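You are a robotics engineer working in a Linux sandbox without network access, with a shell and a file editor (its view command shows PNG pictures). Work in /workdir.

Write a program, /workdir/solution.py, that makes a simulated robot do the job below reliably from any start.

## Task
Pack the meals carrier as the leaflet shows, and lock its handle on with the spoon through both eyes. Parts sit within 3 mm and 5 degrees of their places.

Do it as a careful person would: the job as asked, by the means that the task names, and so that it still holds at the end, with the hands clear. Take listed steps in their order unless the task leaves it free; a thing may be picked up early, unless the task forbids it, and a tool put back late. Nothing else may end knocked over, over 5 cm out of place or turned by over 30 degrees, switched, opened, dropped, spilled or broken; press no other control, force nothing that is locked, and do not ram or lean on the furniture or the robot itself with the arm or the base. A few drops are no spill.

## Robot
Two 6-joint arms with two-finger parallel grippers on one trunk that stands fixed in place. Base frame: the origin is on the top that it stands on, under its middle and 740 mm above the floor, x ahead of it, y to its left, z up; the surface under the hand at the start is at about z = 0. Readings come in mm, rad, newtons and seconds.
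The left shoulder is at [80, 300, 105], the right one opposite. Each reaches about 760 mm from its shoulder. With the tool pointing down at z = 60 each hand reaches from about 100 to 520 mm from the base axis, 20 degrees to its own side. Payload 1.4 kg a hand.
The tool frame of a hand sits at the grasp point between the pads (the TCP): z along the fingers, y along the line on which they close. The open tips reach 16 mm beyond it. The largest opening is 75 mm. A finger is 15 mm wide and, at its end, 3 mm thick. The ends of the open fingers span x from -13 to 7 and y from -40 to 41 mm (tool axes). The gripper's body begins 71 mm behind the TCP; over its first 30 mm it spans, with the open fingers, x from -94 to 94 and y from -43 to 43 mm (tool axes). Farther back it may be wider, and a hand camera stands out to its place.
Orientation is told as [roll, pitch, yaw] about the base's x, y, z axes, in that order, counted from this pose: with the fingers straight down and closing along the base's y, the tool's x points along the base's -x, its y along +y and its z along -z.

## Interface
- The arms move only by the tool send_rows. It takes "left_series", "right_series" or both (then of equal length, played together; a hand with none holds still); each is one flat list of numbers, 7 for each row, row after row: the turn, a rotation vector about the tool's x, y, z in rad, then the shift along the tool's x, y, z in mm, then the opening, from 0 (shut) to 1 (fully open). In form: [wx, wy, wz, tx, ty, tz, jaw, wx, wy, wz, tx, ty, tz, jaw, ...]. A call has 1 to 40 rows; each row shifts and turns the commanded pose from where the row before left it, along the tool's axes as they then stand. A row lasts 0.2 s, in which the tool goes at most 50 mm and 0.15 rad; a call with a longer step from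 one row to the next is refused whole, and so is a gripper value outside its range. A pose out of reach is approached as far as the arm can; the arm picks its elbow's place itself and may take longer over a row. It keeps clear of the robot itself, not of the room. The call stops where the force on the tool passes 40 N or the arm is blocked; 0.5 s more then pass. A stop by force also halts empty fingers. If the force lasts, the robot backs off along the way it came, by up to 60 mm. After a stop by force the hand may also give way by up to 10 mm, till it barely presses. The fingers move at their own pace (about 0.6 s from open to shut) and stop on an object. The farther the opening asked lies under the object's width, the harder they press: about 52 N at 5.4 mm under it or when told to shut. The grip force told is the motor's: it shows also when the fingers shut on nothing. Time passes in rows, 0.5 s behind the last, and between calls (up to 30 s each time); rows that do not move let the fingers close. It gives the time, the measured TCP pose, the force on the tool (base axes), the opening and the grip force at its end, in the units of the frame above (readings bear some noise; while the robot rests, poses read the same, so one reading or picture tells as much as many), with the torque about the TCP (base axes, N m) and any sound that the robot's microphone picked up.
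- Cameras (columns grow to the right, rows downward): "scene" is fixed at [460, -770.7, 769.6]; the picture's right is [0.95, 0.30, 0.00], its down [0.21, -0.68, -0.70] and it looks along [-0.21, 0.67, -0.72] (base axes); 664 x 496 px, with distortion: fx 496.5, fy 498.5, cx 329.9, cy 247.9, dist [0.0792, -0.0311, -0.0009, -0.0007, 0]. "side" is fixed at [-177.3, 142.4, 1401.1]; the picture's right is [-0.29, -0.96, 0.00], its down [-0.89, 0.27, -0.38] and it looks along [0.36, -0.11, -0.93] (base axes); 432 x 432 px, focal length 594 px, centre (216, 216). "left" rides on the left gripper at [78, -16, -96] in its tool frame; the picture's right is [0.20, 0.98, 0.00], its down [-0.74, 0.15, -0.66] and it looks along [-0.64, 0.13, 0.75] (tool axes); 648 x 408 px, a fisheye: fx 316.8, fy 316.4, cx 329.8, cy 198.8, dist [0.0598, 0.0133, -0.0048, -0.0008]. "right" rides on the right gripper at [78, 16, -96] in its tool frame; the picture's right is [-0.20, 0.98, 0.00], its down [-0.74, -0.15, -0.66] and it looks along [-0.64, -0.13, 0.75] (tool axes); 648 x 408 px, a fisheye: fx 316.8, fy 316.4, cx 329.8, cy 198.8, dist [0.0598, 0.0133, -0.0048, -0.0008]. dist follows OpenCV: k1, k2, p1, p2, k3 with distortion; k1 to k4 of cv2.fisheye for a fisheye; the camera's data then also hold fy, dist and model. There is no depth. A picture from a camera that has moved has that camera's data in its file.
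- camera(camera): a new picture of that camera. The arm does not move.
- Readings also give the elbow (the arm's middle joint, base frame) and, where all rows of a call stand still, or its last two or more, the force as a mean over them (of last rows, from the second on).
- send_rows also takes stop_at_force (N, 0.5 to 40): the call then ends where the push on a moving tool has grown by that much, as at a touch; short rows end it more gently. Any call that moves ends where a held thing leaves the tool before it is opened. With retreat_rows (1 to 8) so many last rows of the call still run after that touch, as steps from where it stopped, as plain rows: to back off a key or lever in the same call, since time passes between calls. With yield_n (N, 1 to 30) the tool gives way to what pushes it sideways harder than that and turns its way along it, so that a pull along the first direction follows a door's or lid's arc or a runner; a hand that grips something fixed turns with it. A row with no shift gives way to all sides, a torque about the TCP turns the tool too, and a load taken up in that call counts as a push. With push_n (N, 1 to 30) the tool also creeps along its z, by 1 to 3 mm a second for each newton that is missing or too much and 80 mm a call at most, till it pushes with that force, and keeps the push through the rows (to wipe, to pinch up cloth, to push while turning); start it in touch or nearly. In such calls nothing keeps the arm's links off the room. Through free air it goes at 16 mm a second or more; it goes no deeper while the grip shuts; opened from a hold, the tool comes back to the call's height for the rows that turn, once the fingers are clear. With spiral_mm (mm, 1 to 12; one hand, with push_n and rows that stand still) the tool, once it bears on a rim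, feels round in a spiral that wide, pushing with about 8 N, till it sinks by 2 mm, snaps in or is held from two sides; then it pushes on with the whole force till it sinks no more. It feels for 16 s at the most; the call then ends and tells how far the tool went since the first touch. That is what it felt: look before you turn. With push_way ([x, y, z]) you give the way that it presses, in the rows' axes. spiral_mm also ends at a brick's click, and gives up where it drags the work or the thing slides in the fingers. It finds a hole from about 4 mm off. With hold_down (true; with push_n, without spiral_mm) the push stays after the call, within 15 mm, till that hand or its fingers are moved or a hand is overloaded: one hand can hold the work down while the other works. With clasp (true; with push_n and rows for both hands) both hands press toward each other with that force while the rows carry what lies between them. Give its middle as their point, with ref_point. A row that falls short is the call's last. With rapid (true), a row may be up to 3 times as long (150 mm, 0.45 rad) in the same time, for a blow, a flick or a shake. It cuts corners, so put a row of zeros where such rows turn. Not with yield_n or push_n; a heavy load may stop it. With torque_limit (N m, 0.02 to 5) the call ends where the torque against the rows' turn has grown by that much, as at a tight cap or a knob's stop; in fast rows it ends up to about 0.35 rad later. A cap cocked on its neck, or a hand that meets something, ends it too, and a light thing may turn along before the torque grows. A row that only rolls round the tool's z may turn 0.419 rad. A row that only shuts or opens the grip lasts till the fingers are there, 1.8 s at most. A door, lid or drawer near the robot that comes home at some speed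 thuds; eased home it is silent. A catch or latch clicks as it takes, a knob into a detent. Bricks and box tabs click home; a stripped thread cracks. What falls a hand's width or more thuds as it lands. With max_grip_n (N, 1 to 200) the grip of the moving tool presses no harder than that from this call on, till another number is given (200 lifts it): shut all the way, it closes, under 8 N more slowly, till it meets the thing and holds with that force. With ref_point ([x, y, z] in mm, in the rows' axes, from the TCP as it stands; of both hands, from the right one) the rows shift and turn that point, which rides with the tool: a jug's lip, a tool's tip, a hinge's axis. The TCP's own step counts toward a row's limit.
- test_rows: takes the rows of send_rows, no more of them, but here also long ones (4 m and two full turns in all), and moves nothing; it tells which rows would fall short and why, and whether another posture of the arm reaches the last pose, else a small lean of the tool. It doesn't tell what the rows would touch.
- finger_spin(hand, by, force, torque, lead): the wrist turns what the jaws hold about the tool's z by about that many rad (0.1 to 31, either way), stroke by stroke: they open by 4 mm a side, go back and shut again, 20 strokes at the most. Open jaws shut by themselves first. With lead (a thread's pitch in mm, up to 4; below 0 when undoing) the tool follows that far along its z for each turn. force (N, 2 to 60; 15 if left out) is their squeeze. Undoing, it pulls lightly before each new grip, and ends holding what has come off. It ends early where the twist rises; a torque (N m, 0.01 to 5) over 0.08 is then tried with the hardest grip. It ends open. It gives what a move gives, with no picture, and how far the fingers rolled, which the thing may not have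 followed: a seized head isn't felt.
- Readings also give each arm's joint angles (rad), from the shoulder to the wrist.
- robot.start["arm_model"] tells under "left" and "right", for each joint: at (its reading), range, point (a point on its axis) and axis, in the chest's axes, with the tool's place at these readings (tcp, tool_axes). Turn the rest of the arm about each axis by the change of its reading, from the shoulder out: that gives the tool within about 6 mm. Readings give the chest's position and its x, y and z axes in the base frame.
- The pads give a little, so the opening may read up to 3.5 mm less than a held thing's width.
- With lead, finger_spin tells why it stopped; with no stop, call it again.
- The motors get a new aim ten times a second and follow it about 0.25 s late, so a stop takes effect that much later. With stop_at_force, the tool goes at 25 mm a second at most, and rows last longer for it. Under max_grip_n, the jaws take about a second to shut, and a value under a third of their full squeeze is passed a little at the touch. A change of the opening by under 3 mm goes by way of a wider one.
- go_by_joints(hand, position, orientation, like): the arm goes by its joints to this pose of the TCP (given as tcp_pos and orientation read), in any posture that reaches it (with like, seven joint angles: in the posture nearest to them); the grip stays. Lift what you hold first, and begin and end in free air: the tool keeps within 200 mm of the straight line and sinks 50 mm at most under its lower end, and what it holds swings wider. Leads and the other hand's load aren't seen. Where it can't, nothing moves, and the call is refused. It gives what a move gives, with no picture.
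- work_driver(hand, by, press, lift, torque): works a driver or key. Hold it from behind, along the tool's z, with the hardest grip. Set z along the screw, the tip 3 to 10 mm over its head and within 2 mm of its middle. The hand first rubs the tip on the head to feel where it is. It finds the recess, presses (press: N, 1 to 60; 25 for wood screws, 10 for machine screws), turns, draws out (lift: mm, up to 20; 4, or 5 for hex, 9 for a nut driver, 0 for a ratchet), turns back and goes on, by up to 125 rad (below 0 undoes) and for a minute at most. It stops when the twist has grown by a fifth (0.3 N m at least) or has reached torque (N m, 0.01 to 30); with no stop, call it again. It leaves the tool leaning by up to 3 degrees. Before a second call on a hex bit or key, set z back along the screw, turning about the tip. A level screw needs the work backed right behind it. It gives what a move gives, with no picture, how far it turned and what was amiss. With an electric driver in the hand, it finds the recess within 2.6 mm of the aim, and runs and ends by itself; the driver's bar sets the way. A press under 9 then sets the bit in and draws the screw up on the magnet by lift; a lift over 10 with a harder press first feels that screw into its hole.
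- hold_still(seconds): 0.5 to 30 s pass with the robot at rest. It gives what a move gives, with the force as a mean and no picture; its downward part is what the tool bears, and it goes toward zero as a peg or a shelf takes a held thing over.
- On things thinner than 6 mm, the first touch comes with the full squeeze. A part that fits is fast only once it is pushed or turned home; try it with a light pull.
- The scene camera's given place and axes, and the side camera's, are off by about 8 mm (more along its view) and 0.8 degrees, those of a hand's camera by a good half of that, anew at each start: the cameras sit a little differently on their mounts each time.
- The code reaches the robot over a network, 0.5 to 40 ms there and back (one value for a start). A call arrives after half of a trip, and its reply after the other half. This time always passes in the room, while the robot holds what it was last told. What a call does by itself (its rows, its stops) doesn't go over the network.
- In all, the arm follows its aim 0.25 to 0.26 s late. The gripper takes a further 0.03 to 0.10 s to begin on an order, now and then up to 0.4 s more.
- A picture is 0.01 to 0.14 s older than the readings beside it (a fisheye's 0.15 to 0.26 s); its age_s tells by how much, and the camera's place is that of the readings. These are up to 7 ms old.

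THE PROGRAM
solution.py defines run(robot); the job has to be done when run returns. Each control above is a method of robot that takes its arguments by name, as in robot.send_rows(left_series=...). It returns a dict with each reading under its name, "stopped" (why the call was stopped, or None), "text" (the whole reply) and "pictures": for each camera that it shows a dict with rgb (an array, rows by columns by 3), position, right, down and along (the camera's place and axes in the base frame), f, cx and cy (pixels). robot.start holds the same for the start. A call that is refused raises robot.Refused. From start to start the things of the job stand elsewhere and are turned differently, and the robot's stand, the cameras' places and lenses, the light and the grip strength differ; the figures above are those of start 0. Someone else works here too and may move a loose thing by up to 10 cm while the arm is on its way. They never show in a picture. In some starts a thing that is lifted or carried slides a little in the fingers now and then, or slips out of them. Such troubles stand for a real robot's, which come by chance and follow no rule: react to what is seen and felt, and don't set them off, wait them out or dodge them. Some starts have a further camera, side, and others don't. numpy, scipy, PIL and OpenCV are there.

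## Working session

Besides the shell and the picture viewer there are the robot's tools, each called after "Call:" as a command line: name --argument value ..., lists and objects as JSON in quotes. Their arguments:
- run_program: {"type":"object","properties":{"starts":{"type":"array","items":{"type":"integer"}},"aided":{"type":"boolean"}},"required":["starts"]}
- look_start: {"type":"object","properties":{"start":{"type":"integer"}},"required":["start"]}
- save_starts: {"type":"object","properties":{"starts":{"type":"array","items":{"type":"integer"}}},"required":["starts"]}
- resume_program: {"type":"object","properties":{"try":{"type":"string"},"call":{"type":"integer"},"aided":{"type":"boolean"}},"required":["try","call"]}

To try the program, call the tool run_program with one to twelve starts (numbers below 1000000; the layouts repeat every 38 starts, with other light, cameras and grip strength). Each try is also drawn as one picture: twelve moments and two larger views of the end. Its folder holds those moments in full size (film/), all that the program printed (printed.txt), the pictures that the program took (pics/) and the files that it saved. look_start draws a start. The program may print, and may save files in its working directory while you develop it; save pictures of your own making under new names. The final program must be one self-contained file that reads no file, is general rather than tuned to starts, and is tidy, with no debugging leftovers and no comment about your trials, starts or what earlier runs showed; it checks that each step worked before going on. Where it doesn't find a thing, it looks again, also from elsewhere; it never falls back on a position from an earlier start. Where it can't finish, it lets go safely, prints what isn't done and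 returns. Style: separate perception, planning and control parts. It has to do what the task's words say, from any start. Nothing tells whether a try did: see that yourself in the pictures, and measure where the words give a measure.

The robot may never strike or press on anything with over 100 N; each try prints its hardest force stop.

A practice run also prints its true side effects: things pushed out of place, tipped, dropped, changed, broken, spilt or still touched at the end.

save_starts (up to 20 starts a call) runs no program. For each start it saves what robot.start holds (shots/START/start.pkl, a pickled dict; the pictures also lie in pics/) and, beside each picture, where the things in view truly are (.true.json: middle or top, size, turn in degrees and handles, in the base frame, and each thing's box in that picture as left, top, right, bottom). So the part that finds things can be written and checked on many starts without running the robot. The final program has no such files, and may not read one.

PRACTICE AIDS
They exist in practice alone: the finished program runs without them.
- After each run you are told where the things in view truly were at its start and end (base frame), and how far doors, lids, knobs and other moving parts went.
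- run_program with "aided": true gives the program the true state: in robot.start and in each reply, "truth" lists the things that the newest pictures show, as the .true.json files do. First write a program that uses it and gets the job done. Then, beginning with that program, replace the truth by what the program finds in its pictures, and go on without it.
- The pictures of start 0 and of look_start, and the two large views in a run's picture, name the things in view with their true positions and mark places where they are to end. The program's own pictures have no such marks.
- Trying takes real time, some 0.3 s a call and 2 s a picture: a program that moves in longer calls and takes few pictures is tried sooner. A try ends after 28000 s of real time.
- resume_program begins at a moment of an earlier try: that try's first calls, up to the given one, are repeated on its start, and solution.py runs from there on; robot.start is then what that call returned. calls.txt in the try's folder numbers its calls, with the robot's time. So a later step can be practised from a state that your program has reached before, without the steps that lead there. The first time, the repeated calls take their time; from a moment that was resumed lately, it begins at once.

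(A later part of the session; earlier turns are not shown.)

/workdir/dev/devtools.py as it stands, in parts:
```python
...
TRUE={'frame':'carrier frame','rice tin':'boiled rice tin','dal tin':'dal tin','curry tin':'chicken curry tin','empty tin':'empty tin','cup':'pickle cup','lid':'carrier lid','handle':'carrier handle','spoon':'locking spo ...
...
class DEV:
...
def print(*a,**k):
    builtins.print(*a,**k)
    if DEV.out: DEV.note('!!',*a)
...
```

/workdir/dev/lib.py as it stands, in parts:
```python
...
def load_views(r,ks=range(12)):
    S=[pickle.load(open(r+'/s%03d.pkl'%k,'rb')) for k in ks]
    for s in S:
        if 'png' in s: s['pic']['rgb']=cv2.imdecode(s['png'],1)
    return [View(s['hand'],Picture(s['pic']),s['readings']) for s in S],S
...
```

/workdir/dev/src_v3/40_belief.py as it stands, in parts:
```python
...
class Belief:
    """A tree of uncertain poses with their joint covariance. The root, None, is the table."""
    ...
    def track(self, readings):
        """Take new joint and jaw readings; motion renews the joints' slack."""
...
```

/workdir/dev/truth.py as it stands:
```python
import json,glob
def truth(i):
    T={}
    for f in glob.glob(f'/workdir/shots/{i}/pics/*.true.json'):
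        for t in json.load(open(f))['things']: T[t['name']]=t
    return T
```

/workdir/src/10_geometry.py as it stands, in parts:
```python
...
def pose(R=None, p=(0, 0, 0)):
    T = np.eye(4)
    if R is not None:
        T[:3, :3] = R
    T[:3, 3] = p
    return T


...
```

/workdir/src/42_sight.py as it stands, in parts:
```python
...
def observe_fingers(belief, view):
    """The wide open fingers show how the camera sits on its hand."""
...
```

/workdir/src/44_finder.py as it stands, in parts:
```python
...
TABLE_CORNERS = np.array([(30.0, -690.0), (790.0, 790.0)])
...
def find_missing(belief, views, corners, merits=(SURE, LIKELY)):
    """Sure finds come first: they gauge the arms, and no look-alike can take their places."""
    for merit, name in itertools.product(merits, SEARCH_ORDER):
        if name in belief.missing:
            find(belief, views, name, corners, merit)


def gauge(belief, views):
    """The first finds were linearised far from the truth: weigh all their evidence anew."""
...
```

```bash
cd /workdir && cat src/54_* src/60_*
```

```text
# =============================================================================
# Planning: where the frame should stand, and what has to make room for it
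# =============================================================================

MOVE_COST = 1.2  # of one more pick and set-down, against the awkwardness of a way
EASY = 4.5
ELBOW_ROOM = 16.0


def table_gaps(belief, name, places):
    """For each other thing, the gap that a part would leave to it at each of these places."""
    distances = {"robot": cdist(places[:, :2], [(0, 0)] + [arm_base(hand)[:2] for hand in HANDS]).min(1) - 70}
    for other in belief.things:
        if other != name and belief.parent[other] is None:
            to_other = inverse(belief.pose(other))
            distances[other] = np.min([SHAPES[other].distance(apply(to_other, places + z * UP)) for z in (3, 7, 25)], 0)
    return {other: distance - SHAPES[name].radius for other, distance in distances.items()}


def is_free(belief, name, place):
    return name == "spoon" or min(table_gaps(belief, name, place[None, :3, 3]).values()) > ELBOW_ROOM / 2


def spread_out(places, costs, apart):
    """Indices of the cheapest places that lie apart from each other."""
    chosen = []
    for k in np.argsort(costs)[:np.isfinite(costs).sum()]:
        if not chosen or np.linalg.norm(places[chosen] - places[k], axis=1).min() > apart:
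            chosen.append(k)
    return chosen


def free_spots(belief, name, site=None):
    """Poses at which a part may stand for a while, near ones first, all clear of a site for the frame."""
    if name == "spoon":
        return [belief.pose("rest") @ turn for turn in turns("rest")]
    here = belief.pose(name)
    places = np.array(list(itertools.product(range(150, 531, 15), np.arange(belief.room.right + 90, belief.room.left - 90, 15), [0])))
    gaps = np.min(list(table_gaps(belief, name, places).values()), 0)
    costs = np.linalg.norm(places - here[:3, 3], axis=1) + 4 * np.maximum(0, 45 - gaps)
    if site is not None:
        gaps = np.minimum(gaps, np.linalg.norm(places - site[:3, 3], axis=1) - SHAPES[name].radius - 95)
    chosen = spread_out(places, np.where(gaps > ELBOW_ROOM, costs, np.inf), 55)
    yaws = yaw_of(here) + np.radians([0, 30, -30, 60, -60, 90] if SHAPES[name].symmetry else [0])
    return [pose(rot_z(yaw), places[k]) for k in chosen[:14] for yaw in yaws]


def parking_spot(belief, name):
    """Where a part that is in the fingers can be put down with ease."""
    spots = free_spots(belief, name)
    costs = [plan_delivery(belief, name, spot)[1] + 0.05 * k for k, spot in enumerate(spots)]
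    if min(costs, default=np.inf) == np.inf:
        raise Setback(f"there is no place to put the {name} down")
    return spots[np.argmin(costs)]


def plan_stopover(belief, name, place=None):
    """Where to put a part down on its way, None if one transfer does better, and the cost of it all."""
    picks = plan_picks(belief, name)
    best, least = None, plan_transfer(belief, name, place, picks).cost
    if least > EASY and name != "spoon" and belief.parent[name] is None:
        for spot in free_spots(belief, name):
            cost = MOVE_COST + plan_transfer(belief, name, spot, picks).cost
            if cost < least - 1:
                cost += plan_transfer(belief.with_thing(name, spot), name, place).cost
                if cost < least:
                    best, least = spot, cost
                if least < EASY:
                    break
    return best, least


def plan_clearing(belief, site, blockers):
    """The moves, each a name and a pose, that bring the frame to a site; their costs; and the scene after them."""
    moves, costs = [], []
    for name in blockers:
        picks = plan_picks(belief, name)
        options = [(plan_transfer(belief, name, spot, picks).cost + 0.03 * k, spot)
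                   for k, spot in enumerate(free_spots(belief, name, site))]
        cost, spot = min(options, key=lambda option: option[0], default=(np.inf, site))
        moves, costs, belief = moves + [(name, spot)], costs + [cost], belief.with_thing(name, spot)
    stopover, cost = plan_stopover(belief, "frame", site)
    moves += [("frame", place) for place in (stopover, site) if place is not None]
    return moves, costs + [cost], belief.with_thing("frame", site)


def packing_costs(belief):
    """How awkward each part is to pack with the frame where it stands."""
    for name in PACKING_ORDER:
        yield min(20.0, plan_stopover(belief, name)[1])
        belief = belief.with_thing(name, seat_of(belief, name), "frame")


def frame_sites(belief):
    """Poses for the frame at which the handle and the spoon can be fitted, each with a rank and what is in the way."""
    bare = belief.imagine()
    for name in PARTS[:-2]:
        bare.forget(name)
    picks = {name: plan_picks(bare, name) for name in ("spoon", "handle")}
    places = np.array(list(itertools.product(range(180, 481, 10), range(-200, 301, 10), [0])))
    gaps = table_gaps(belief, "frame", places)
    crowding = np.zeros(len(places))
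    for name, gap in gaps.items():
        removal = 1.5 * MOVE_COST if name in PACKING_ORDER[:-1] else np.inf
        crowding += np.where(gap > ELBOW_ROOM, 1.5 * np.maximum(0, 1 - gap / 60) ** 2, removal)
    sites = []
    for k in spread_out(places, crowding, 38) if picks["spoon"] else []:
        reach, options = places[k] - arm_base(picks["spoon"][0].hand), []
        for turn in (-0.4, -0.15, 0.1, 0.35, 0.7):
            site = pose(rot_z(np.arctan2(reach[1], reach[0]) + turn), places[k])
            scene = bare.with_thing("frame", site)
            cost = plan_transfer(scene, "spoon", picks=picks["spoon"]).cost
            if cost < np.inf:
                options.append((cost + min(EASY, plan_transfer(scene, "handle", picks=picks["handle"]).cost), site))
        if options:
            cost, site = min(options, key=lambda option: option[0])
            sites.append((cost + crowding[k], site, [name for name, gap in gaps.items() if gap[k] <= ELBOW_ROOM]))
    return sorted(sites, key=lambda site: site[0])


def plan_layout(belief):
    """The moves after which the frame stands, and is turned, so that the hands can do every step."""
    costs = list(packing_costs(belief))
    best, least = [], np.linalg.norm(costs) + sum(costs[-2:]) - MOVE_COST
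    DEV.site(least, [], costs)  # DEV
    for count, (rank, site, blockers) in enumerate(frame_sites(belief)[:20]):
        if least < 4 + 1.2 * count or least < rank + 1.5:
            break
        moves, costs, scene = plan_clearing(belief, site, blockers)
        for cost in packing_costs(scene):
            costs.append(cost)
            if rank + np.linalg.norm(costs) > least:
                break
        else:
            best, least = moves, rank + np.linalg.norm(costs)
        DEV.site(rank + np.linalg.norm(costs), moves, costs)  # DEV
    return best
# =============================================================================
# Control: one arm
# =============================================================================

PACE = 45.0  # mm a row in free travel
COARSE, FINE = 14.0, 7.0  # mm a checked step
ROWS_PER_CALL = 40
SHORTFALL = 3.5  # mm by which a step may fall short
FRICTION = 1e-3 * np.array([2.2, 3.8, 4.2, 3.6, 3.3, 3.2])  # rad by which a moving joint trails its aim
TRIM_LIMIT = 0.04
STIFFNESS = 1000.0 * np.array([80, 80, 80, 10, 10, 10])  # N mm / rad
WEIGHT = {"frame": 2.4, "rice tin": 2.2, "dal tin": 2.2, "curry tin": 2.2, "empty tin": 0.7,
          "cup": 0.5, "lid": 0.8, "handle": 0.7, "spoon": 0.3}  # N


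class Blocked(Setback):
    """Something is in the way of a hand or of its load."""


def read_arms(reply):
    """Joint angles and jaw opening of both arms. The angles are taken from the tool's pose, which reads finer."""
    readings = {}
    for hand in HANDS:
        R = Rotation.from_euler("xyz", reply[hand + "_orientation"]).as_matrix() @ FINGERS_DOWN
        q = solve_joints(hand, pose(R, reply[hand + "_tcp_pos"]))
        told = np.delete(reply[hand + "_joint angles"], 2)
        readings[hand] = told if q is None or np.abs(q - told).max() > 0.05 else q, reply[hand + "_finger_gap"]
    return readings


class Arm:
    """Sends an arm along postures and keeps the belief up with its readings."""

    def __init__(self, robot, belief, hand):
        self.robot, self.belief, self.hand = robot, belief, hand
        self.bearing = False  # whether the part in the fingers hangs on the arm
        self.opening = FULL_GAP
        self.trail = []  # the postures by which the hand has come into a tight place
        self._start_over()

    def _start_over(self):
        self.posture = self.aim = self.belief.joints[self.hand]  # as last wanted, and as commanded for that
        self.command = tool_pose(self.hand, self.aim)  # where the rows sent so far have led
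        self.trim, self.trimmed = np.zeros(6), 0  # what the joints were found to fall short by, and over how many steps
        self.anchored = False

    @property
    def tool(self):
        return self.belief.pose(self.hand)

    @property
    def wanted(self):
        return self.belief.links(self.hand, self.posture)[-1]

    def _take(self, reply):
        self.belief.track(read_arms(reply))
        DEV.reply(self, reply)  # DEV
        trouble = reply["stopped"] or next((key for key in reply if "out of reach" in key), None)
        if trouble:
            self._start_over()
            raise Setback(f"the {self.hand} arm stopped: {trouble}")

    def _send(self, aims):
        series = []
        for self.aim in aims:
            step = inverse(self.command) @ tool_pose(self.hand, self.aim)
            turn, move = Rotation.from_matrix(step[:3, :3]).as_rotvec().round(4), step[:3, 3].round(1)  # as the robot rounds
            self.command = self.command @ pose(rot(turn), move)
            series += [*turn.tolist(), *move.tolist(), self.opening / FULL_GAP]
        try:
            reply = self.robot.send_rows(**{self.hand + "_series": series})
        except self.robot.Refused as refusal:
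            self._start_over()
            raise Setback(f"the {self.hand} arm refused a move: {refusal}") from refusal
        self._take(reply)

    def anchor(self):
        """Rows are relative: set the commanded pose outright if a stop has left it unknown. For free air only."""
        if not self.anchored:
            angles = Rotation.from_matrix(self.command[:3, :3] @ FINGERS_DOWN).as_euler("xyz")
            with contextlib.suppress(self.robot.Refused):
                self._take(self.robot.go_by_joints(hand=self.hand, position=self.command[:3, 3].tolist(),
                                                   orientation=angles.tolist(), like=np.insert(self.aim, 2, 0).tolist()))
                self.anchored = True

    def _sag(self, q):
        """How far the soft joints give under the load."""
        load = self.belief.held_by(self.hand)
        if not (load and self.bearing):
            return np.zeros(6)
        centre, weight = apply(tool_pose(self.hand, q) @ self.belief.local[load], (0, 0, 20)), -WEIGHT[load] * UP
        return np.r_[weight, np.cross(centre, weight)] @ joint_twists(self.hand, q) / STIFFNESS

    def _aim_for(self, q):
        return np.clip(q - self._sag(q) + self.trim, JOINT_LOW + 0.004, JOINT_HIGH - 0.004)

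    def follow(self, postures, rest=2):
        """Travel through closely spaced postures, easing in and out."""
        self.trim, self.trimmed = np.zeros(6), 0
        aims = np.array([self.aim] + [self._aim_for(q) for q in postures])
        tools = [tool_pose(self.hand, aim) for aim in aims]
        steps = np.array([gap_between(a, b) for a, b in zip(tools, tools[1:])])
        progress = np.r_[0, np.cumsum((steps / (PACE, PACE * 0.003)).max(1) + 1e-9)]
        for count in range(1, ROWS_PER_CALL - rest + 1):
            speeds = np.minimum(1, np.minimum(np.arange(count) + 1, count - np.arange(count)) / 3)
            if speeds.sum() >= progress[-1]:
                marks = np.cumsum(speeds) / speeds.sum() * progress[-1]
                self.posture = postures[-1]
                self._send([*np.transpose([np.interp(marks, progress, joint) for joint in aims.T]), *[aims[-1]] * rest])
                return
        self.follow(postures[:len(postures) // 2], 0)
        self.follow(postures[len(postures) // 2:], rest)

    def _posture_for(self, tool):
        q = self.belief.joints_for(self.hand, tool)
        if joint_margin(q) < -0.01:
            raise Setback(f"the {self.hand} arm can't reach that far")
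        return q

    def advance(self, tool, point=(0, 0, 0), step=COARSE, steer=True):
        """Go straight to a true tool pose in short steps, checking where a point that rides with the tool has got to.

        Steering trims the command by each miss. Where the hand or its load may touch, that would build up force.
        """
        way = unit(apply(tool, point) - apply(self.wanted, point))
        for T in straight(self.wanted, tool, step + 0.5):
            self.posture = q = self._posture_for(T)
            self._send([self._aim_for(q + np.clip(2 * (q - self.belief.joints[self.hand]), -FRICTION, FRICTION))] * 2)
            miss = apply(T, point) - apply(self.tool, point)
            DEV.step(self, miss, way, rotvec(T[:3, :3] @ self.tool[:3, :3].T), step, steer, self.trimmed)  # DEV
            if miss @ way > SHORTFALL * (1 if not steer else 2 if self.trimmed else 5):
                raise Blocked(f"something is in the way of the {self.hand} hand")
            if steer:
                self.trimmed += 1
                change = max(0.4, 0.9 / self.trimmed) * (q - self.belief.joints[self.hand])
                self.trim = np.clip(self.trim + change, -TRIM_LIMIT, TRIM_LIMIT)

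    def mark(self):
        self.trail.append(self.posture)

    def withdraw(self, marks=None):
        """Go back out along the trail, all the way or by so many marks."""
        for _ in self.trail[:marks]:
            self.advance(self.belief.links(self.hand, self.trail.pop())[-1])

    def bear(self, bearing):
        """Take up the weight of the part in the fingers, or leave it to what the part stands on."""
        before, self.bearing, self.trimmed = self._sag(self.posture), bearing, 0
        self._send([self.aim + share * (before - self._sag(self.posture)) for share in (0.5, 1)])

    def set_opening(self, gap):
        self.opening = float(np.clip(gap, 0, FULL_GAP))
        self._send([self.aim] * 3)
        return self.belief.gap[self.hand]
```

```bash
cd /workdir && cat src/70_* dev/devtools.py
```

```text
# =============================================================================
# Control: looking, picking and delivering with both arms
# =============================================================================


class Crew:
    """The two arms with their cameras. Every step is checked, and raises a Setback if it has not worked."""

    def __init__(self, robot):
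        self.robot = robot
        self.belief = Belief(read_arms(robot.start))
        self.arms = {hand: Arm(robot, self.belief, hand) for hand in HANDS}
        self.lens = Picture(robot.start["pictures"]["left"])  # to foresee what a picture will show

    def travel(self, hand, q):
        arm = self.arms[hand]
        if np.abs(q - arm.posture).max() > 0.01:
            arm.follow(Space(self.belief, hand).path(q))
        if q is HOME:
            arm.anchor()

    def go_home(self, hand):
        self.travel(hand, HOME)
        if self.arms[hand].opening < FULL_GAP:
            self.arms[hand].set_opening(FULL_GAP)

    # ---- looking ----

    def snap(self, hand):
        reply = self.robot.camera(camera=hand)
        return View(hand, Picture(reply["pictures"][hand]), self.belief.readings)

    def check(self, hands, names, others=()):
        """Look with these hands. The named things have to show where they are believed to be, the others not to be gone."""
        belief, views = self.belief, [self.snap(hand) for hand in hands]
        for name in names:
            admit_disturbance(belief, name, 0.12)
        for name in dict.fromkeys([*names, *others]):
            seen = observe(belief, views, name)
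            gone = seen is False and belief.parent[name] is None
            if gone:
                belief.forget(name)
            if gone or name in names and not seen:
                raise Setback(f"the {name} does not show where it should be")

    def neighbours(self, T):
        belief = self.belief
        return [name for name in belief.things if belief.parent[name] is None and gap_between(belief.pose(name), T)[0] < 280]

    def scan(self, corners, rounds):
        """Look over a region for what is missing, from ever new places, so many a round; gives the views."""
        belief, places, covered, views = self.belief, grid(corners, 22, 25), 0, []
        hands = [hand for hand in HANDS if not belief.held_by(hand)]
        for hand in hands:
            self.arms[hand].follow(Space(belief, hand).way_up(), rest=0)
        for hand in hands:
            self.go_home(hand)
            views.append(self.snap(hand))
            observe_fingers(belief, views[-1])
            covered += coverage(belief, hand, self.lens, places)
        for count in rounds:
            for hand in hands * count:
                self.travel(hand, lookout(Space(belief, hand), self.lens, places, covered))
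                views.append(self.snap(hand))
                covered += coverage(belief, hand, self.lens, places)
            find_missing(belief, views, corners, (SURE, LIKELY))
            if not belief.missing:
                break
        return views

    def search(self):
        """Find what is missing: from where the hands are, then around its last place, then all over the table."""
        belief = self.belief
        if belief.room == UNSEEN_ROOM:
            gauge(belief, self.scan(TABLE_CORNERS, (5, 3)))
        else:
            last = np.array([belief.local[name][:2, 3] for name in belief.missing])
            corners = np.array([last.min(0) - 220, last.max(0) + 220])
            find_missing(belief, [self.snap(hand) for hand in HANDS], corners, (SURE - 0.08,))
            for region, rounds in ((corners, (1, 2)), (TABLE_CORNERS, (5,))):
                if belief.missing:
                    self.scan(region, rounds)
        DEV.found(self)  # DEV
        if belief.missing:
            raise Setback("not found: " + ", ".join(belief.missing))
        if belief.room == UNSEEN_ROOM:
            belief.open_room()

    def watch(self, hand, scene, names, point, postures=()):
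        """Bring a free hand's camera to where it shows things in a coming scene, clear of the other arm's postures."""
        space = Space(scene, hand)
        space.keep_off(postures)
        for q in watching_postures(space, self.lens, names, point)[:4]:
            try:
                path = Space(self.belief, hand).path(q)
            except Setback:
                continue
            self.arms[hand].follow(path)
            return

    # ---- handling ----

    def _bring(self, hand, base, T, point=(0, 0, 0), **manner):
        """Advance till the part in the fingers, or else the tool, has this pose in a thing's axes."""
        grip = self.belief.relation(self.belief.held_by(hand) or hand, hand)[0]
        self.arms[hand].advance(self.belief.pose(base) @ T @ grip, apply(inverse(grip), point), **manner)

    def _pass(self, hand, base, gate, look):
        """Creep up to a gate until the pictures show that it is met, and go through it."""
        for attempt in range(6):
            self._bring(hand, base, gate.start, gate.point, steer=not attempt)
            self._bring(hand, base, gate.pose, gate.point, step=FINE)
            look()
            if gate_error(gate, self.belief.relation(base, self.belief.held_by(hand) or hand)[0]) < 1 + 0.2 * attempt:
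                with contextlib.suppress(Blocked):
                    if gate.beyond is not None:
                        self._bring(hand, base, gate.beyond, gate.point, step=FINE, steer=False)
                    return
                DEV.note("  BLOCKED")  # DEV
        raise Setback(f"the {hand} hand does not come into line")

    def pick(self, name, place):
        """Take a part so that it can be brought to a place, or to its seat."""
        belief = self.belief
        hand, grasp, way, _ = plan_whole_transfer(belief, name, place).pick
        arm, planned = self.arms[hand], belief.pose(name)
        stops = [inverse(planned) @ T @ grasp.grip for T in way]
        self.go_home(OTHER[hand])
        arm.opening = belief.gap[hand] = opening_for(belief, name, grasp)
        self.travel(hand, belief.joints_for(hand, planned @ stops[0]))
        names, others = ([], ["frame", name]) if belief.parent[name] else ([name], [])
        self.check([hand], names, others + self.neighbours(planned))
        if np.greater(gap_between(planned, belief.pose(name)), (10, 0.12)).any():
            raise Setback(f"the {name} has moved")
        for T in stops[:-1]:
            self._bring(hand, name, T)
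            arm.mark()
        approach = gate_before(stops[-1], unit((stops[-1] - stops[-2])[:3, 3]), 0, 1.6, None)
        self._pass(hand, name, approach, lambda: self.check([hand], names, others))
        arm.set_opening(grasp.width + 6)
        gap = arm.set_opening(0)
        DEV.note("%s grip %.1f" % (hand, gap))  # DEV
        if abs(gap - grasp.width) > 5:
            arm.set_opening(max(gap, grasp.width) + leeway(name))
            admit_disturbance(belief, name)
            raise Setback(f"the fingers did not close on the {name}")
        belief.attach(name, hand)
        admit_disturbance(belief, name, 0.7)
        arm.bear(True)
        arm.withdraw()
        self.check([hand], [name])

    def deliver(self, name, place):
        """Bring the part in the fingers to a place on the table, or to its seat, and let go of it there."""
        belief, hand = self.belief, self.belief.parent[name]
        arm, base, grip = self.arms[hand], "frame" if place is None else None, inverse(belief.local[name])
        way, _ = plan_delivery(belief, name, place)
        DEV.note("cost %.1f" % _)  # DEV
        if way is None or not (base or is_free(belief, name, place)):
            raise Setback(f"there is no way for the {name} as it is held")
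        names = [name, base] if base else [name]
        others = self.neighbours(place) if base is None else [STANDS_ON[name]] if name in STANDS_ON else []
        look = functools.partial(self.check, (hand, OTHER[hand]), names, others)
        stops = [inverse(belief.pose(base)) @ T for T in way]
        postures = [belief.joints_for(hand, T @ grip) for a, b in zip(way[:1] + way, way) for T in straight(a, b, 35)]
        self.go_home(OTHER[hand])
        self.travel(hand, postures[0])
        for gates in passages(name, stops, base):
            T = belief.pose(base) @ gates[-1].pose
            scene = belief.imagine(**{hand: belief.joints_for(hand, T @ grip)})
            self.watch(OTHER[hand], scene, names, apply(T, gates[-1].point), postures)
            if not arm.trail:
                look()
                self._bring(hand, base, stops[0])
            for gate in gates:
                arm.mark()
                self._pass(hand, base, gate, look)
        look()
        DEV.note("held " + ps(belief.relation(base, name)[0]))  # DEV
        if gap_between(belief.relation(base, name)[0], stops[-1])[0] > (2.8 if base else 6):
            raise Setback(f"the {name} has not gone home")
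        self.let_go(name, base)
        arm.advance(straight(arm.wanted, belief.links(hand, arm.trail[-1])[-1], 20)[0], step=FINE)
        arm.withdraw(1)
        look()
        arm.withdraw()

    def let_go(self, name, base):
        belief, hand = self.belief, self.belief.parent[name]
        self.arms[hand].bear(False)
        belief.attach(name, base)
        belief.loosen(name, (2, 2, 3, 0.04, 0.04, 0.03))
        if base is None:
            belief.stand(name, 0)
        self.arms[hand].set_opening(belief.gap[hand] + leeway(name))

    def recover(self):
        """After a setback: find out what the fingers still hold, and get the hands out of tight places."""
        belief = self.belief
        for hand, arm in self.arms.items():
            name = belief.held_by(hand)
            if name and arm.set_opening(0) < 1 and not observe(belief, [self.snap(hand)], name):
                self._note_fall(name)
                arm.set_opening(18)
            arm.withdraw()

    def _note_fall(self, name):
        """A part that has left the fingers above its seat is expected there, any other has to be sought."""
        belief = self.belief
        belief.forget(name)
        if name in SEAT_HEIGHT and "frame" in belief.things:
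            T = inverse(belief.pose("frame")) @ belief.local[name]
            if np.linalg.norm(T[:2, 3]) < (45 if name == "spoon" else 20):
                belief.put(name, upright(T, SEAT_HEIGHT[name]), np.zeros(6), "frame")
                admit_disturbance(belief, name)

    def inspect(self, name):
        """Look at a part in the frame with each hand in turn."""
        belief = self.belief
        admit_disturbance(belief, name, 0.5)
        verdicts = []
        for hand in HANDS:
            self.go_home(OTHER[hand])
            self.watch(hand, belief, [name, "frame"], apply(belief.pose(name), 20 * UP))
            views = [self.snap(hand)]
            observe(belief, views, "frame")
            verdicts.append(observe(belief, views, name))
        if not any(verdicts):
            belief.forget(name)
            raise Setback(f"the {name} is not in the frame")


# =============================================================================
# The job
# =============================================================================

PATIENCE = 10  # setbacks without a part being packed


class Job:
    """Packs part after part, and starts from what it then sees after each setback."""

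    def __init__(self, robot):
        self.crew = Crew(robot)
        self.belief = self.crew.belief
        self.to_pack = list(PACKING_ORDER)
        self.moves = []  # each a part with its place on the table, or with None for its seat
        self.setbacks = self.deliveries = 0

    @property
    def load(self):
        return self.belief.held_by("left") or self.belief.held_by("right")

    def work(self):
        while self.to_pack and self.setbacks < PATIENCE:
            try:
                self._step()
            except Setback as setback:
                print("Setback:", setback)
                self.setbacks += 1
                self.moves = self.moves[:1] if self.load else []

    def _step(self):
        belief, crew, due = self.belief, self.crew, self.to_pack[0]
        DEV.checkpoint(self)  # DEV
        crew.recover()
        if belief.missing:
            self.moves = self.moves[:1] if self.load else []
            crew.search()
        if belief.parent[due] == "frame":
            crew.inspect(due)
            if self._accept(due):
                return
        self._plan()
        name, place = self.moves[0]
        DEV.errand(name, place)  # DEV
        if not self.load:
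            self.deliveries = 0
            crew.pick(name, place)
        self.deliveries += 1
        crew.deliver(name, place)
        del self.moves[0]
        if place is None and not self._accept(name):
            raise Setback(f"the {name} does not sit right")

    def _plan(self):
        belief, due = self.belief, self.to_pack[0]
        if self.load and self.deliveries >= 3:
            self.moves = [(self.load, parking_spot(belief, self.load))]
        if not self.moves and "frame" not in belief.parent.values():
            self.moves = plan_layout(belief)
        if not self.moves:
            self.moves = [(due, plan_stopover(belief, due)[0])]

    def _accept(self, name):
        """Count a part as packed if it sits well within the tolerance, or after setbacks just within it."""
        DEV.seated(self, name)  # DEV
        seated = seat_error(self.belief, name) < min(1.0, 0.82 + 0.05 * self.setbacks)
        if seated:
            self.to_pack.remove(name)
            self.setbacks = 0
        return seated

    def finish(self):
        """Put down what is still held, take the hands away and tell what is left undone."""
        crew = self.crew
        for _ in range(3):
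            with contextlib.suppress(Setback):
                crew.recover()
                if self.load:
                    crew.deliver(self.load, parking_spot(self.belief, self.load))
                for hand in HANDS:
                    crew.go_home(hand)
                break
        print("Not packed: " + ", ".join(self.to_pack) if self.to_pack else "The carrier is packed and locked.")


def run(robot):
    job = Job(robot)
    try:
        job.work()
    finally:
        job.finish()
import pickle,time
np.set_printoptions(precision=2,suppress=True,linewidth=170)
TRUE={'frame':'carrier frame','rice tin':'boiled rice tin','dal tin':'dal tin','curry tin':'chicken curry tin','empty tin':'empty tin','cup':'pickle cup','lid':'carrier lid','handle':'carrier handle','spoon':'locking spoon','rest':'spoon rest','leaflet':'leaflet'}
def true_pose(t): return pose(rot_z(np.radians(t['yaw'])),(*t['centre'][:2],0))
def true_belief(T):
    b=Belief({h:(HOME,75.) for h in HANDS})
    for n,k in TRUE.items():
        if k in T: b.put(n,true_pose(T[k]),on_table(1))
    if T: b.open_room()
    return b
import os,traceback,sys,builtins
def ps(T): return '[%.1f %.1f %.1f | %.1f %.1f y%.1f]'%(*T[:3,3],*np.degrees(T[:2,2]),np.degrees(yaw_of(T)))
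class DEV:
    truth={};n=0;t=0;log=[];quiet=False;save=False;calls=0;out=None;steps=[];fits=[];sites=[];gates=[];ck=0;moved={};keys=set()
    def note(*a):
        if DEV.out: builtins.print('%4.0f'%DEV.t,*a,file=DEV.out,flush=True)
        elif not DEV.quiet: builtins.print(*a)
    def site(tot,m,c): DEV.sites.append((tot,'tot %.1f %s %s'%(tot,' '.join('%s(%d,%d,%d)'%(n[:5],*T[:2,3],np.degrees(yaw_of(T))) for n,T in m),np.round(c,1))))
    def reply(arm,r):
        DEV.t=r['t'];DEV.log.append((r['t'],arm.hand,arm.aim.copy(),arm.belief.joints[arm.hand].copy(),r[arm.hand+'_force'],r[arm.hand+'_finger_gap'],arm.belief.held_by(arm.hand)))
        ex={k:v for k,v in r.items() if k not in DEV.keys and 'mean' not in k and 'allow a turn' not in k}
        if ex or r['stopped']: print('REPLY t=%.1f'%r['t'],r['stopped'],ex)
    gl=[];lk=''
    def looks(n,t,f): DEV.lk=' t%.2f'%np.mean(t or [0])+(' f%.2f/%d'%(np.median(f),len(f)) if f else '')
    def guess(n,s,g,m):
        DEV.note('  guess',n,'s%.2f (%d,%d) m%.2f%s'%(s,*g[:2,3],m,DEV.lk));DEV.lk=''
    def found(c):
        b=c.belief;DEV.note('FOUND',' '.join('%s(%d,%d,%d)'%(n[:5],*b.pose(n)[:2,3],np.degrees(yaw_of(b.pose(n))))+('~%.0f'%np.hypot(*(b.pose(n)[:2,3]-DEV.truth[TRUE[n]]['centre'][:2])) if TRUE[n] in DEV.truth else '') for n in b.things),'missing',b.missing)
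    def step(arm,miss,way,turn,step,steer,count):
        DEV.steps.append((DEV.t,arm.hand,arm.belief.held_by(arm.hand),miss,way,turn.copy(),step,steer,count,arm.trim.copy(),arm.posture))
        DEV.note('      step',arm.hand[0],int(step),'S' if steer else 'P',way.round(1),'miss',miss.round(1),'turn %.0f'%(1e3*np.linalg.norm(turn)),'trim',arm.trim[:3].round(1))
    def gate(miss,a): DEV.gates.append((miss,a));DEV.note('  gate',miss.round(1),'%.0f'%(a*1e3))
    def errand(n,p):
        if DEV.sites: DEV.note('layout',min(DEV.sites)[1]);DEV.sites=[]
        DEV.note('ERRAND',n,'seat' if p is None else ps(p))
    def fit(b,v,n,f,dist):
        if DEV.quiet: return
        k=getattr(v.picture,'k',-1)
        if not f.count: DEV.note('   #%d %s %s nofit'%(k,v.hand[0],n));return
        d=log_pose(inverse(f.expected)@f.pose);T=b.pose(v.hand+' camera')@f.pose
        rel=ps(inverse(b.pose('frame'))@T) if n!='frame' and 'frame' in b.parent and np.linalg.norm((T-b.pose('frame'))[:2,3])<(200 if n=='spoon' else 105) else 'W'+ps(T)
        DEV.note('   #%d %s %-9s n%d sup %.2f z%.1f d %.1f/%.1f'%(k,v.hand[0],n,f.count,f.support,f.surprise,np.linalg.norm(d[:3]),np.degrees(np.linalg.norm(d[3:]))),rel,'DIST%.1f'%dist if dist else '')
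        DEV.fits.append((k,v.hand,n,b.parent[n],f.count,f.support,f.surprise,d,dist))
        if DEV.save:
            if not hasattr(v.picture,'im'): v.picture.im=cv2.resize(v.picture.rgb,None,fx=2,fy=2,interpolation=cv2.INTER_CUBIC)
            for p,h in zip(v.picture.project(apply(f.pose,f.dbg[0])),f.dbg[-1]): cv2.circle(v.picture.im,tuple(np.rint(p*2+.5).astype(int).tolist()),1,(255,255,0) if h>.5 else (255,0,255),-1)
            cv2.imwrite('v%03d.jpg'%k,v.picture.im[...,::-1],[1,80])
    def seated(p,n):
        t,f=DEV.truth.get(TRUE[n]),DEV.truth.get(TRUE['frame'])
        DEV.note('SEATED',n,'%.2f'%seat_error(p.belief,n),ps(p.belief.local[n]),*(('true',apply(inverse(true_pose(f)),t['centre']).round(1),t.get('tilt'),f['centre'],f['yaw']) if t else ()))
    def checkpoint(j):
        DEV.note('== ck%d call %d'%(DEV.ck,DEV.calls))
        B=dict(j.belief.__dict__,room=tuple(j.belief.room))
        pickle.dump((B,{h:{k:v for k,v in a.__dict__.items() if k not in('robot','belief')} for h,a in j.crew.arms.items()},{k:v for k,v in j.__dict__.items() if k not in('crew','belief')},DEV.calls,DEV.n,DEV.ck,DEV.truth,DEV.keys,RNG.bit_generator.state),open('ck%d.pkl'%DEV.ck,'wb'));DEV.ck+=1
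class Spy:
    def __init__(s,r): s.r=r;s.start=r.start;s.Refused=r.Refused
    def __getattr__(s,k):
        def f(**a):
            DEV.calls+=1;o=getattr(s.r,k)(**a)
            for t in o.get('truth') or []: DEV.truth[t['name']]=t
            if k=='camera': DEV.pic=o['pictures'][a['camera']]
            return o
        return f
_snap=Crew.snap
def snap(s,h):
    v=_snap(s,h);v.picture.k=DEV.n
    pickle.dump(dict(hand=h,pic={k:x for k,x in DEV.pic.items() if k!='rgb'},png=cv2.imencode('.jpg',DEV.pic['rgb'],[1,97])[1],readings=v.readings,belief=dict(s.belief.__dict__,room=tuple(s.belief.room),covariance=s.belief.covariance.astype(np.float32)),truth=DEV.truth,t=DEV.t,call=DEV.calls),open('s%03d.pkl'%DEV.n,'wb'));DEV.n+=1
    return v
Crew.snap=snap
def restore(robot,path):
    B,A,J,DEV.calls,DEV.n,DEV.ck,DEV.truth,DEV.keys,RNG.bit_generator.state=pickle.load(open(path,'rb'))
    robot.start=pickle.load(open('/workdir/shots/0/start.pkl','rb'));j=Job(robot);j.belief.__dict__.update(B,room=Room(*B['room']));j.__dict__.update(J)
    for h in HANDS: j.crew.arms[h].__dict__.update(A[h])
    return j
_run=run
def print(*a,**k):
    builtins.print(*a,**k)
    if DEV.out: DEV.note('!!',*a)
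def run(robot):
    DEV.keys=set(robot.start)|{'stopped','text','truth','pictures'};DEV.out=open('trace.txt','w');DEV.save=True
    for t in robot.start.get('truth') or []: DEV.truth[t['name']]=t
    t0=time.time()
    try: _run(Spy(robot))
    except Exception: print('EXC',[(f.name,f.lineno) for f in traceback.extract_tb(sys.exc_info()[2])],repr(sys.exc_info()[1]));DEV.note(traceback.format_exc())
    pickle.dump((DEV.log,DEV.steps,DEV.fits,DEV.gates),open('log.pkl','wb'));print('END t=%.0f real %.0f cpu %.0f pics %d calls %d'%(DEV.t,time.time()-t0,time.process_time(),DEV.n,DEV.calls))
```

```bash
cd /workdir && cat dev/lib.py dev/replay.py dev/tr dev/ed.py dev/seatstat.py; ls runs | tail -20; free -m
```

```text
import glob,pickle,time,sys
for f in sorted(glob.glob('/workdir/src/*.py'))+['/workdir/dev/mont.py','/workdir/dev/truth.py','/workdir/dev/devtools.py']: exec(compile(open(f).read(),f,'exec'))
np.set_printoptions(precision=2,suppress=True,linewidth=170)
def load_views(r,ks=range(12)):
    S=[pickle.load(open(r+'/s%03d.pkl'%k,'rb')) for k in ks]
    for s in S:
        if 'png' in s: s['pic']['rgb']=cv2.imdecode(s['png'],1)
    return [View(s['hand'],Picture(s['pic']),s['readings']) for s in S],S
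def belief_of(s):
    b=Belief(s['readings']);b.__dict__.update(s['belief']);b.room=Room(*b.room);b.covariance=b.covariance.astype(float);return b
def ck(r,k):
    B=pickle.load(open(r+'/ck%d.pkl'%k,'rb'))[0];b=Belief({h:(HOME,75.) for h in HANDS});b.__dict__.update(B,room=Room(*B['room']));return b
def rundir(n,s): return glob.glob('/workdir/runs/%03d_start%d'%(n,s))[0]
def crop(r,k,name='frame',pt=(0,0,205),half=(100,70),z=4,over=False):
    (v,),(s,)=load_views(r,[k]);b=belief_of(s);c=v.picture.project(apply(b.relation(v.hand+' camera',name)[0],pt))
    if over: return cv2.resize(cv2.getRectSubPix(cv2.imread(r+'/v%03d.jpg'%k)[...,::-1].copy(),(4*half[0],4*half[1]),tuple(2*c+.5)),None,fx=z/2,fy=z/2)
    return cv2.resize(cv2.getRectSubPix(v.picture.rgb,(2*half[0],2*half[1]),tuple(np.rint(c))),None,fx=z,fy=z,interpolation=cv2.INTER_CUBIC)
exec(open('/workdir/dev/lib.py').read())
DEV.quiet=True
def replay(r,name='spoon',show=True,last=999):
    n=len(glob.glob(r+'/s*.pkl'));S=[pickle.load(open(r+'/s%03d.pkl'%k,'rb')) for k in range(n)]
    k=next(k for k in range(n) if S[k]['belief']['parent'].get(name) in HANDS);b=belief_of(S[k]);out=[];k0=k
    while k<min(n,k0+last):
        ks=[k,k+1] if k+1<n and S[k+1]['call']==S[k]['call']+1 else [k]
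        V,_=load_views(r,ks);s=S[k];p=s['belief']['parent'].get(name)
        if p!=b.parent[name]: b=belief_of(s)
        b.track(V[0].readings);F=[];DEV.fit=lambda b,v,n,f,d:F.append('%s%d:%.2f/%.1f%s'%(v.hand[0],f.count,f.support,getattr(f,'surprise',0),'D'*int(d))) if n==name else 0
        for x in (name,'frame'): admit_disturbance(b,x,.12)
        for x in (name,'frame'): observe(b,V,x)
        T=b.relation('frame',name)[0];t=S[ks[-1]]['truth'];ts=t[TRUE[name]]
        if show and abs(T[0,3])<175 and abs(T[1,3])<30: print(k,int(s['t']),str(p)[0],' '.join(F),'tip',apply(T,(-104,0,25.2)).round(1),'bowl',apply(T,(83,0,25.2))[1:].round(1),'true',ts['foot_top_z'],ts['tilt'])
        k+=len(ks)
if __name__=='__main__':
    for st in sys.argv[3:]: print('--',st);replay(rundir(int(sys.argv[1]),int(st)),last=int(sys.argv[2]))
#!/bin/bash
# tr run start from to [level 0: events, 1: +fits, 2: +steps]
f=/workdir/runs/$(printf %03d $1)_start$2/trace.txt
case ${5:-0} in 0) p='step \|   #\|guess';; 1) p='step \|guess';; *) p='^$';; esac
awk -v a=${3:-0} -v b=${4:-99999} '$1>=a && $1<=b' $f | grep -v "$p" | sed 's/ trim .*//; s/  */ /g' | cut -c1-${W:-120}
def sub(f,a,b):
    f='/workdir/'+f;s=open(f).read();assert a in s,(f,a);open(f,'w').write(s.replace(a,b))
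def between(f,a,z,b):
    f='/workdir/'+f;s=open(f).read();i=s.index(a);j=s.index(z,i) if z else len(s);open(f,'w').write(s[:i]+b+s[j:])
import re,glob,sys,numpy as np
np.set_printoptions(precision=1,suppress=True)
R={}
for f in sorted(glob.glob('/workdir/runs/%03d_*/trace.txt'%int(sys.argv[1]))):
    last={};g=None
    for l in open(f):
        m=re.search(r'#\d+ . (\w+).*? n\d+ .*\d \[([^|]*)\|',l)
        if m: last[m[1]]=np.array(m[2].split(),float)
        if ' gate ' in l: g=dict(last)
        m=re.search(r'held \[([^|]*)\|',l)
        if m: h=np.array(m[1].split(),float)
        m=re.search(r'SEATED (\w+).*?\[([^|]*)\|',l)
        if m and g: R.setdefault('tin' if m[1] in 'rice dal curry empty' else m[1],[]).append((g[m[1]][:2],h[:2],np.array(m[2].split(),float)[:2]));g=None
for k,v in R.items():
    v=np.array(v);n=lambda x:np.percentile(np.linalg.norm(x,axis=1),[50,90,100])
    print(k,len(v),'gate',n(v[:,0]),'gate->held',n(v[:,1]-v[:,0]),'held->end',n(v[:,2]-v[:,1]),'held',n(v[:,1]),'end',n(v[:,2]))
018_start38
018_start39
018_start42
018_start44
018_start45
018_start47
018_start53
018_start59
019_start39
019_start40
019_start41
019_start42
019_start43
019_start44
019_start45
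019_start46
019_start47
019_start48
019_start49
019_start50
               total        used        free      shared  buff/cache   available
Mem:            3984         359        3206          13         654        3625
Swap:              0           0           0
```

```bash
cd /workdir && cp -r src dev/src_v4 && export OMP_NUM_THREADS=1 OPENBLAS_NUM_THREADS=1 && cat dev/findtest.py; ls runs/019_start40 runs/019_start49 | head -60; tail -5 runs/019_start40/trace.txt; cat runs/019_start40/printed.txt | tail; du -sh runs; df -h /workdir
```

```text
from lib import *
for r in sorted(glob.glob(sys.argv[1]))[int(sys.argv[2])::2]:
    V,S=load_views(r);b=Belief(V[0].readings);DEV.truth=S[-1]['truth'];DEV.quiet=True;print(r[-11:])
    for v in V[::6]: observe_fingers(b,v)
    for n in SEARCH_ORDER:
        t=time.time();DEV.gl=[];ok=find(b,V,n);T=true_pose(DEV.truth[TRUE[n]])
        print('  %-9s %s %.0fs'%(n,'%.1f/%.0f'%(gap_between(T,b.pose(n))[0],np.degrees(wrap(yaw_of(T)-yaw_of(b.pose(n)),SHAPES[n].symmetry or 1e-6))) if ok else 'MISSING',time.time()-t),' | '.join(DEV.gl),flush=True)
runs/019_start40:
calls.txt
ck0.pkl
film
film.png
pics
printed.txt
s000.pkl
s001.pkl
s002.pkl
s003.pkl
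s004.pkl
s005.pkl
s006.pkl
s007.pkl
s008.pkl
s009.pkl
s010.pkl
s011.pkl
solution.py
trace.txt

runs/019_start49:
calls.txt
ck0.pkl
film
film.png
pics
printed.txt
s000.pkl
s001.pkl
s002.pkl
s003.pkl
s004.pkl
s005.pkl
s006.pkl
s007.pkl
s008.pkl
s009.pkl
s010.pkl
s011.pkl
solution.py
trace.txt
   0 == ck0 call 0
2.2G	runs
Filesystem      Size  Used Avail Use% Mounted on
/dev/vda        252G  3.9G   78G   5% /
```

```bash
cd /workdir && export OMP_NUM_THREADS=1 OPENBLAS_NUM_THREADS=1 && cat > dev/findtest.py <<'E'
exec(open('/workdir/dev/lib.py').read())
import resource
mem=lambda:resource.getrusage(resource.RUSAGE_SELF).ru_maxrss//1024
print('base',mem())
for r in sorted(glob.glob(sys.argv[1]))[int(sys.argv[2])::int(sys.argv[3])]:
    V,S=load_views(r);b=Belief(V[0].readings);DEV.truth=S[-1]['truth'];DEV.quiet=True
    for v in V[:2]: b.track(v.readings);observe_fingers(b,v)
    t=time.process_time();find_missing(b,V,TABLE_CORNERS);t1=time.process_time();gauge(b,V)
    print(r[-11:],'%.0f+%.0fs'%(t1-t,time.process_time()-t1),mem(),'MB',' '.join('%s %.0f'%(n[:4],np.hypot(*(b.pose(n)[:2,3]-DEV.truth[TRUE[n]]['centre'][:2]))) for n in b.things if TRUE[n] in DEV.truth),b.missing,flush=True)
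E
python dev/findtest.py 'runs/019_start40' 0 1 & python dev/findtest.py 'runs/019_start49' 0 1; wait
```

```text
base 80
019_start49 139+4s 454 MB fram 2 rice 3 dal  1 curr 3 empt 1 cup 2 lid 4 hand 1 spoo 339 rest 1 leaf 2 []
base 80
019_start40 142+5s 453 MB fram 2 rice 3 dal  2 curr 2 empt 2 cup 2 lid 3 hand 2 spoo 2 rest 2 leaf 2 []
```

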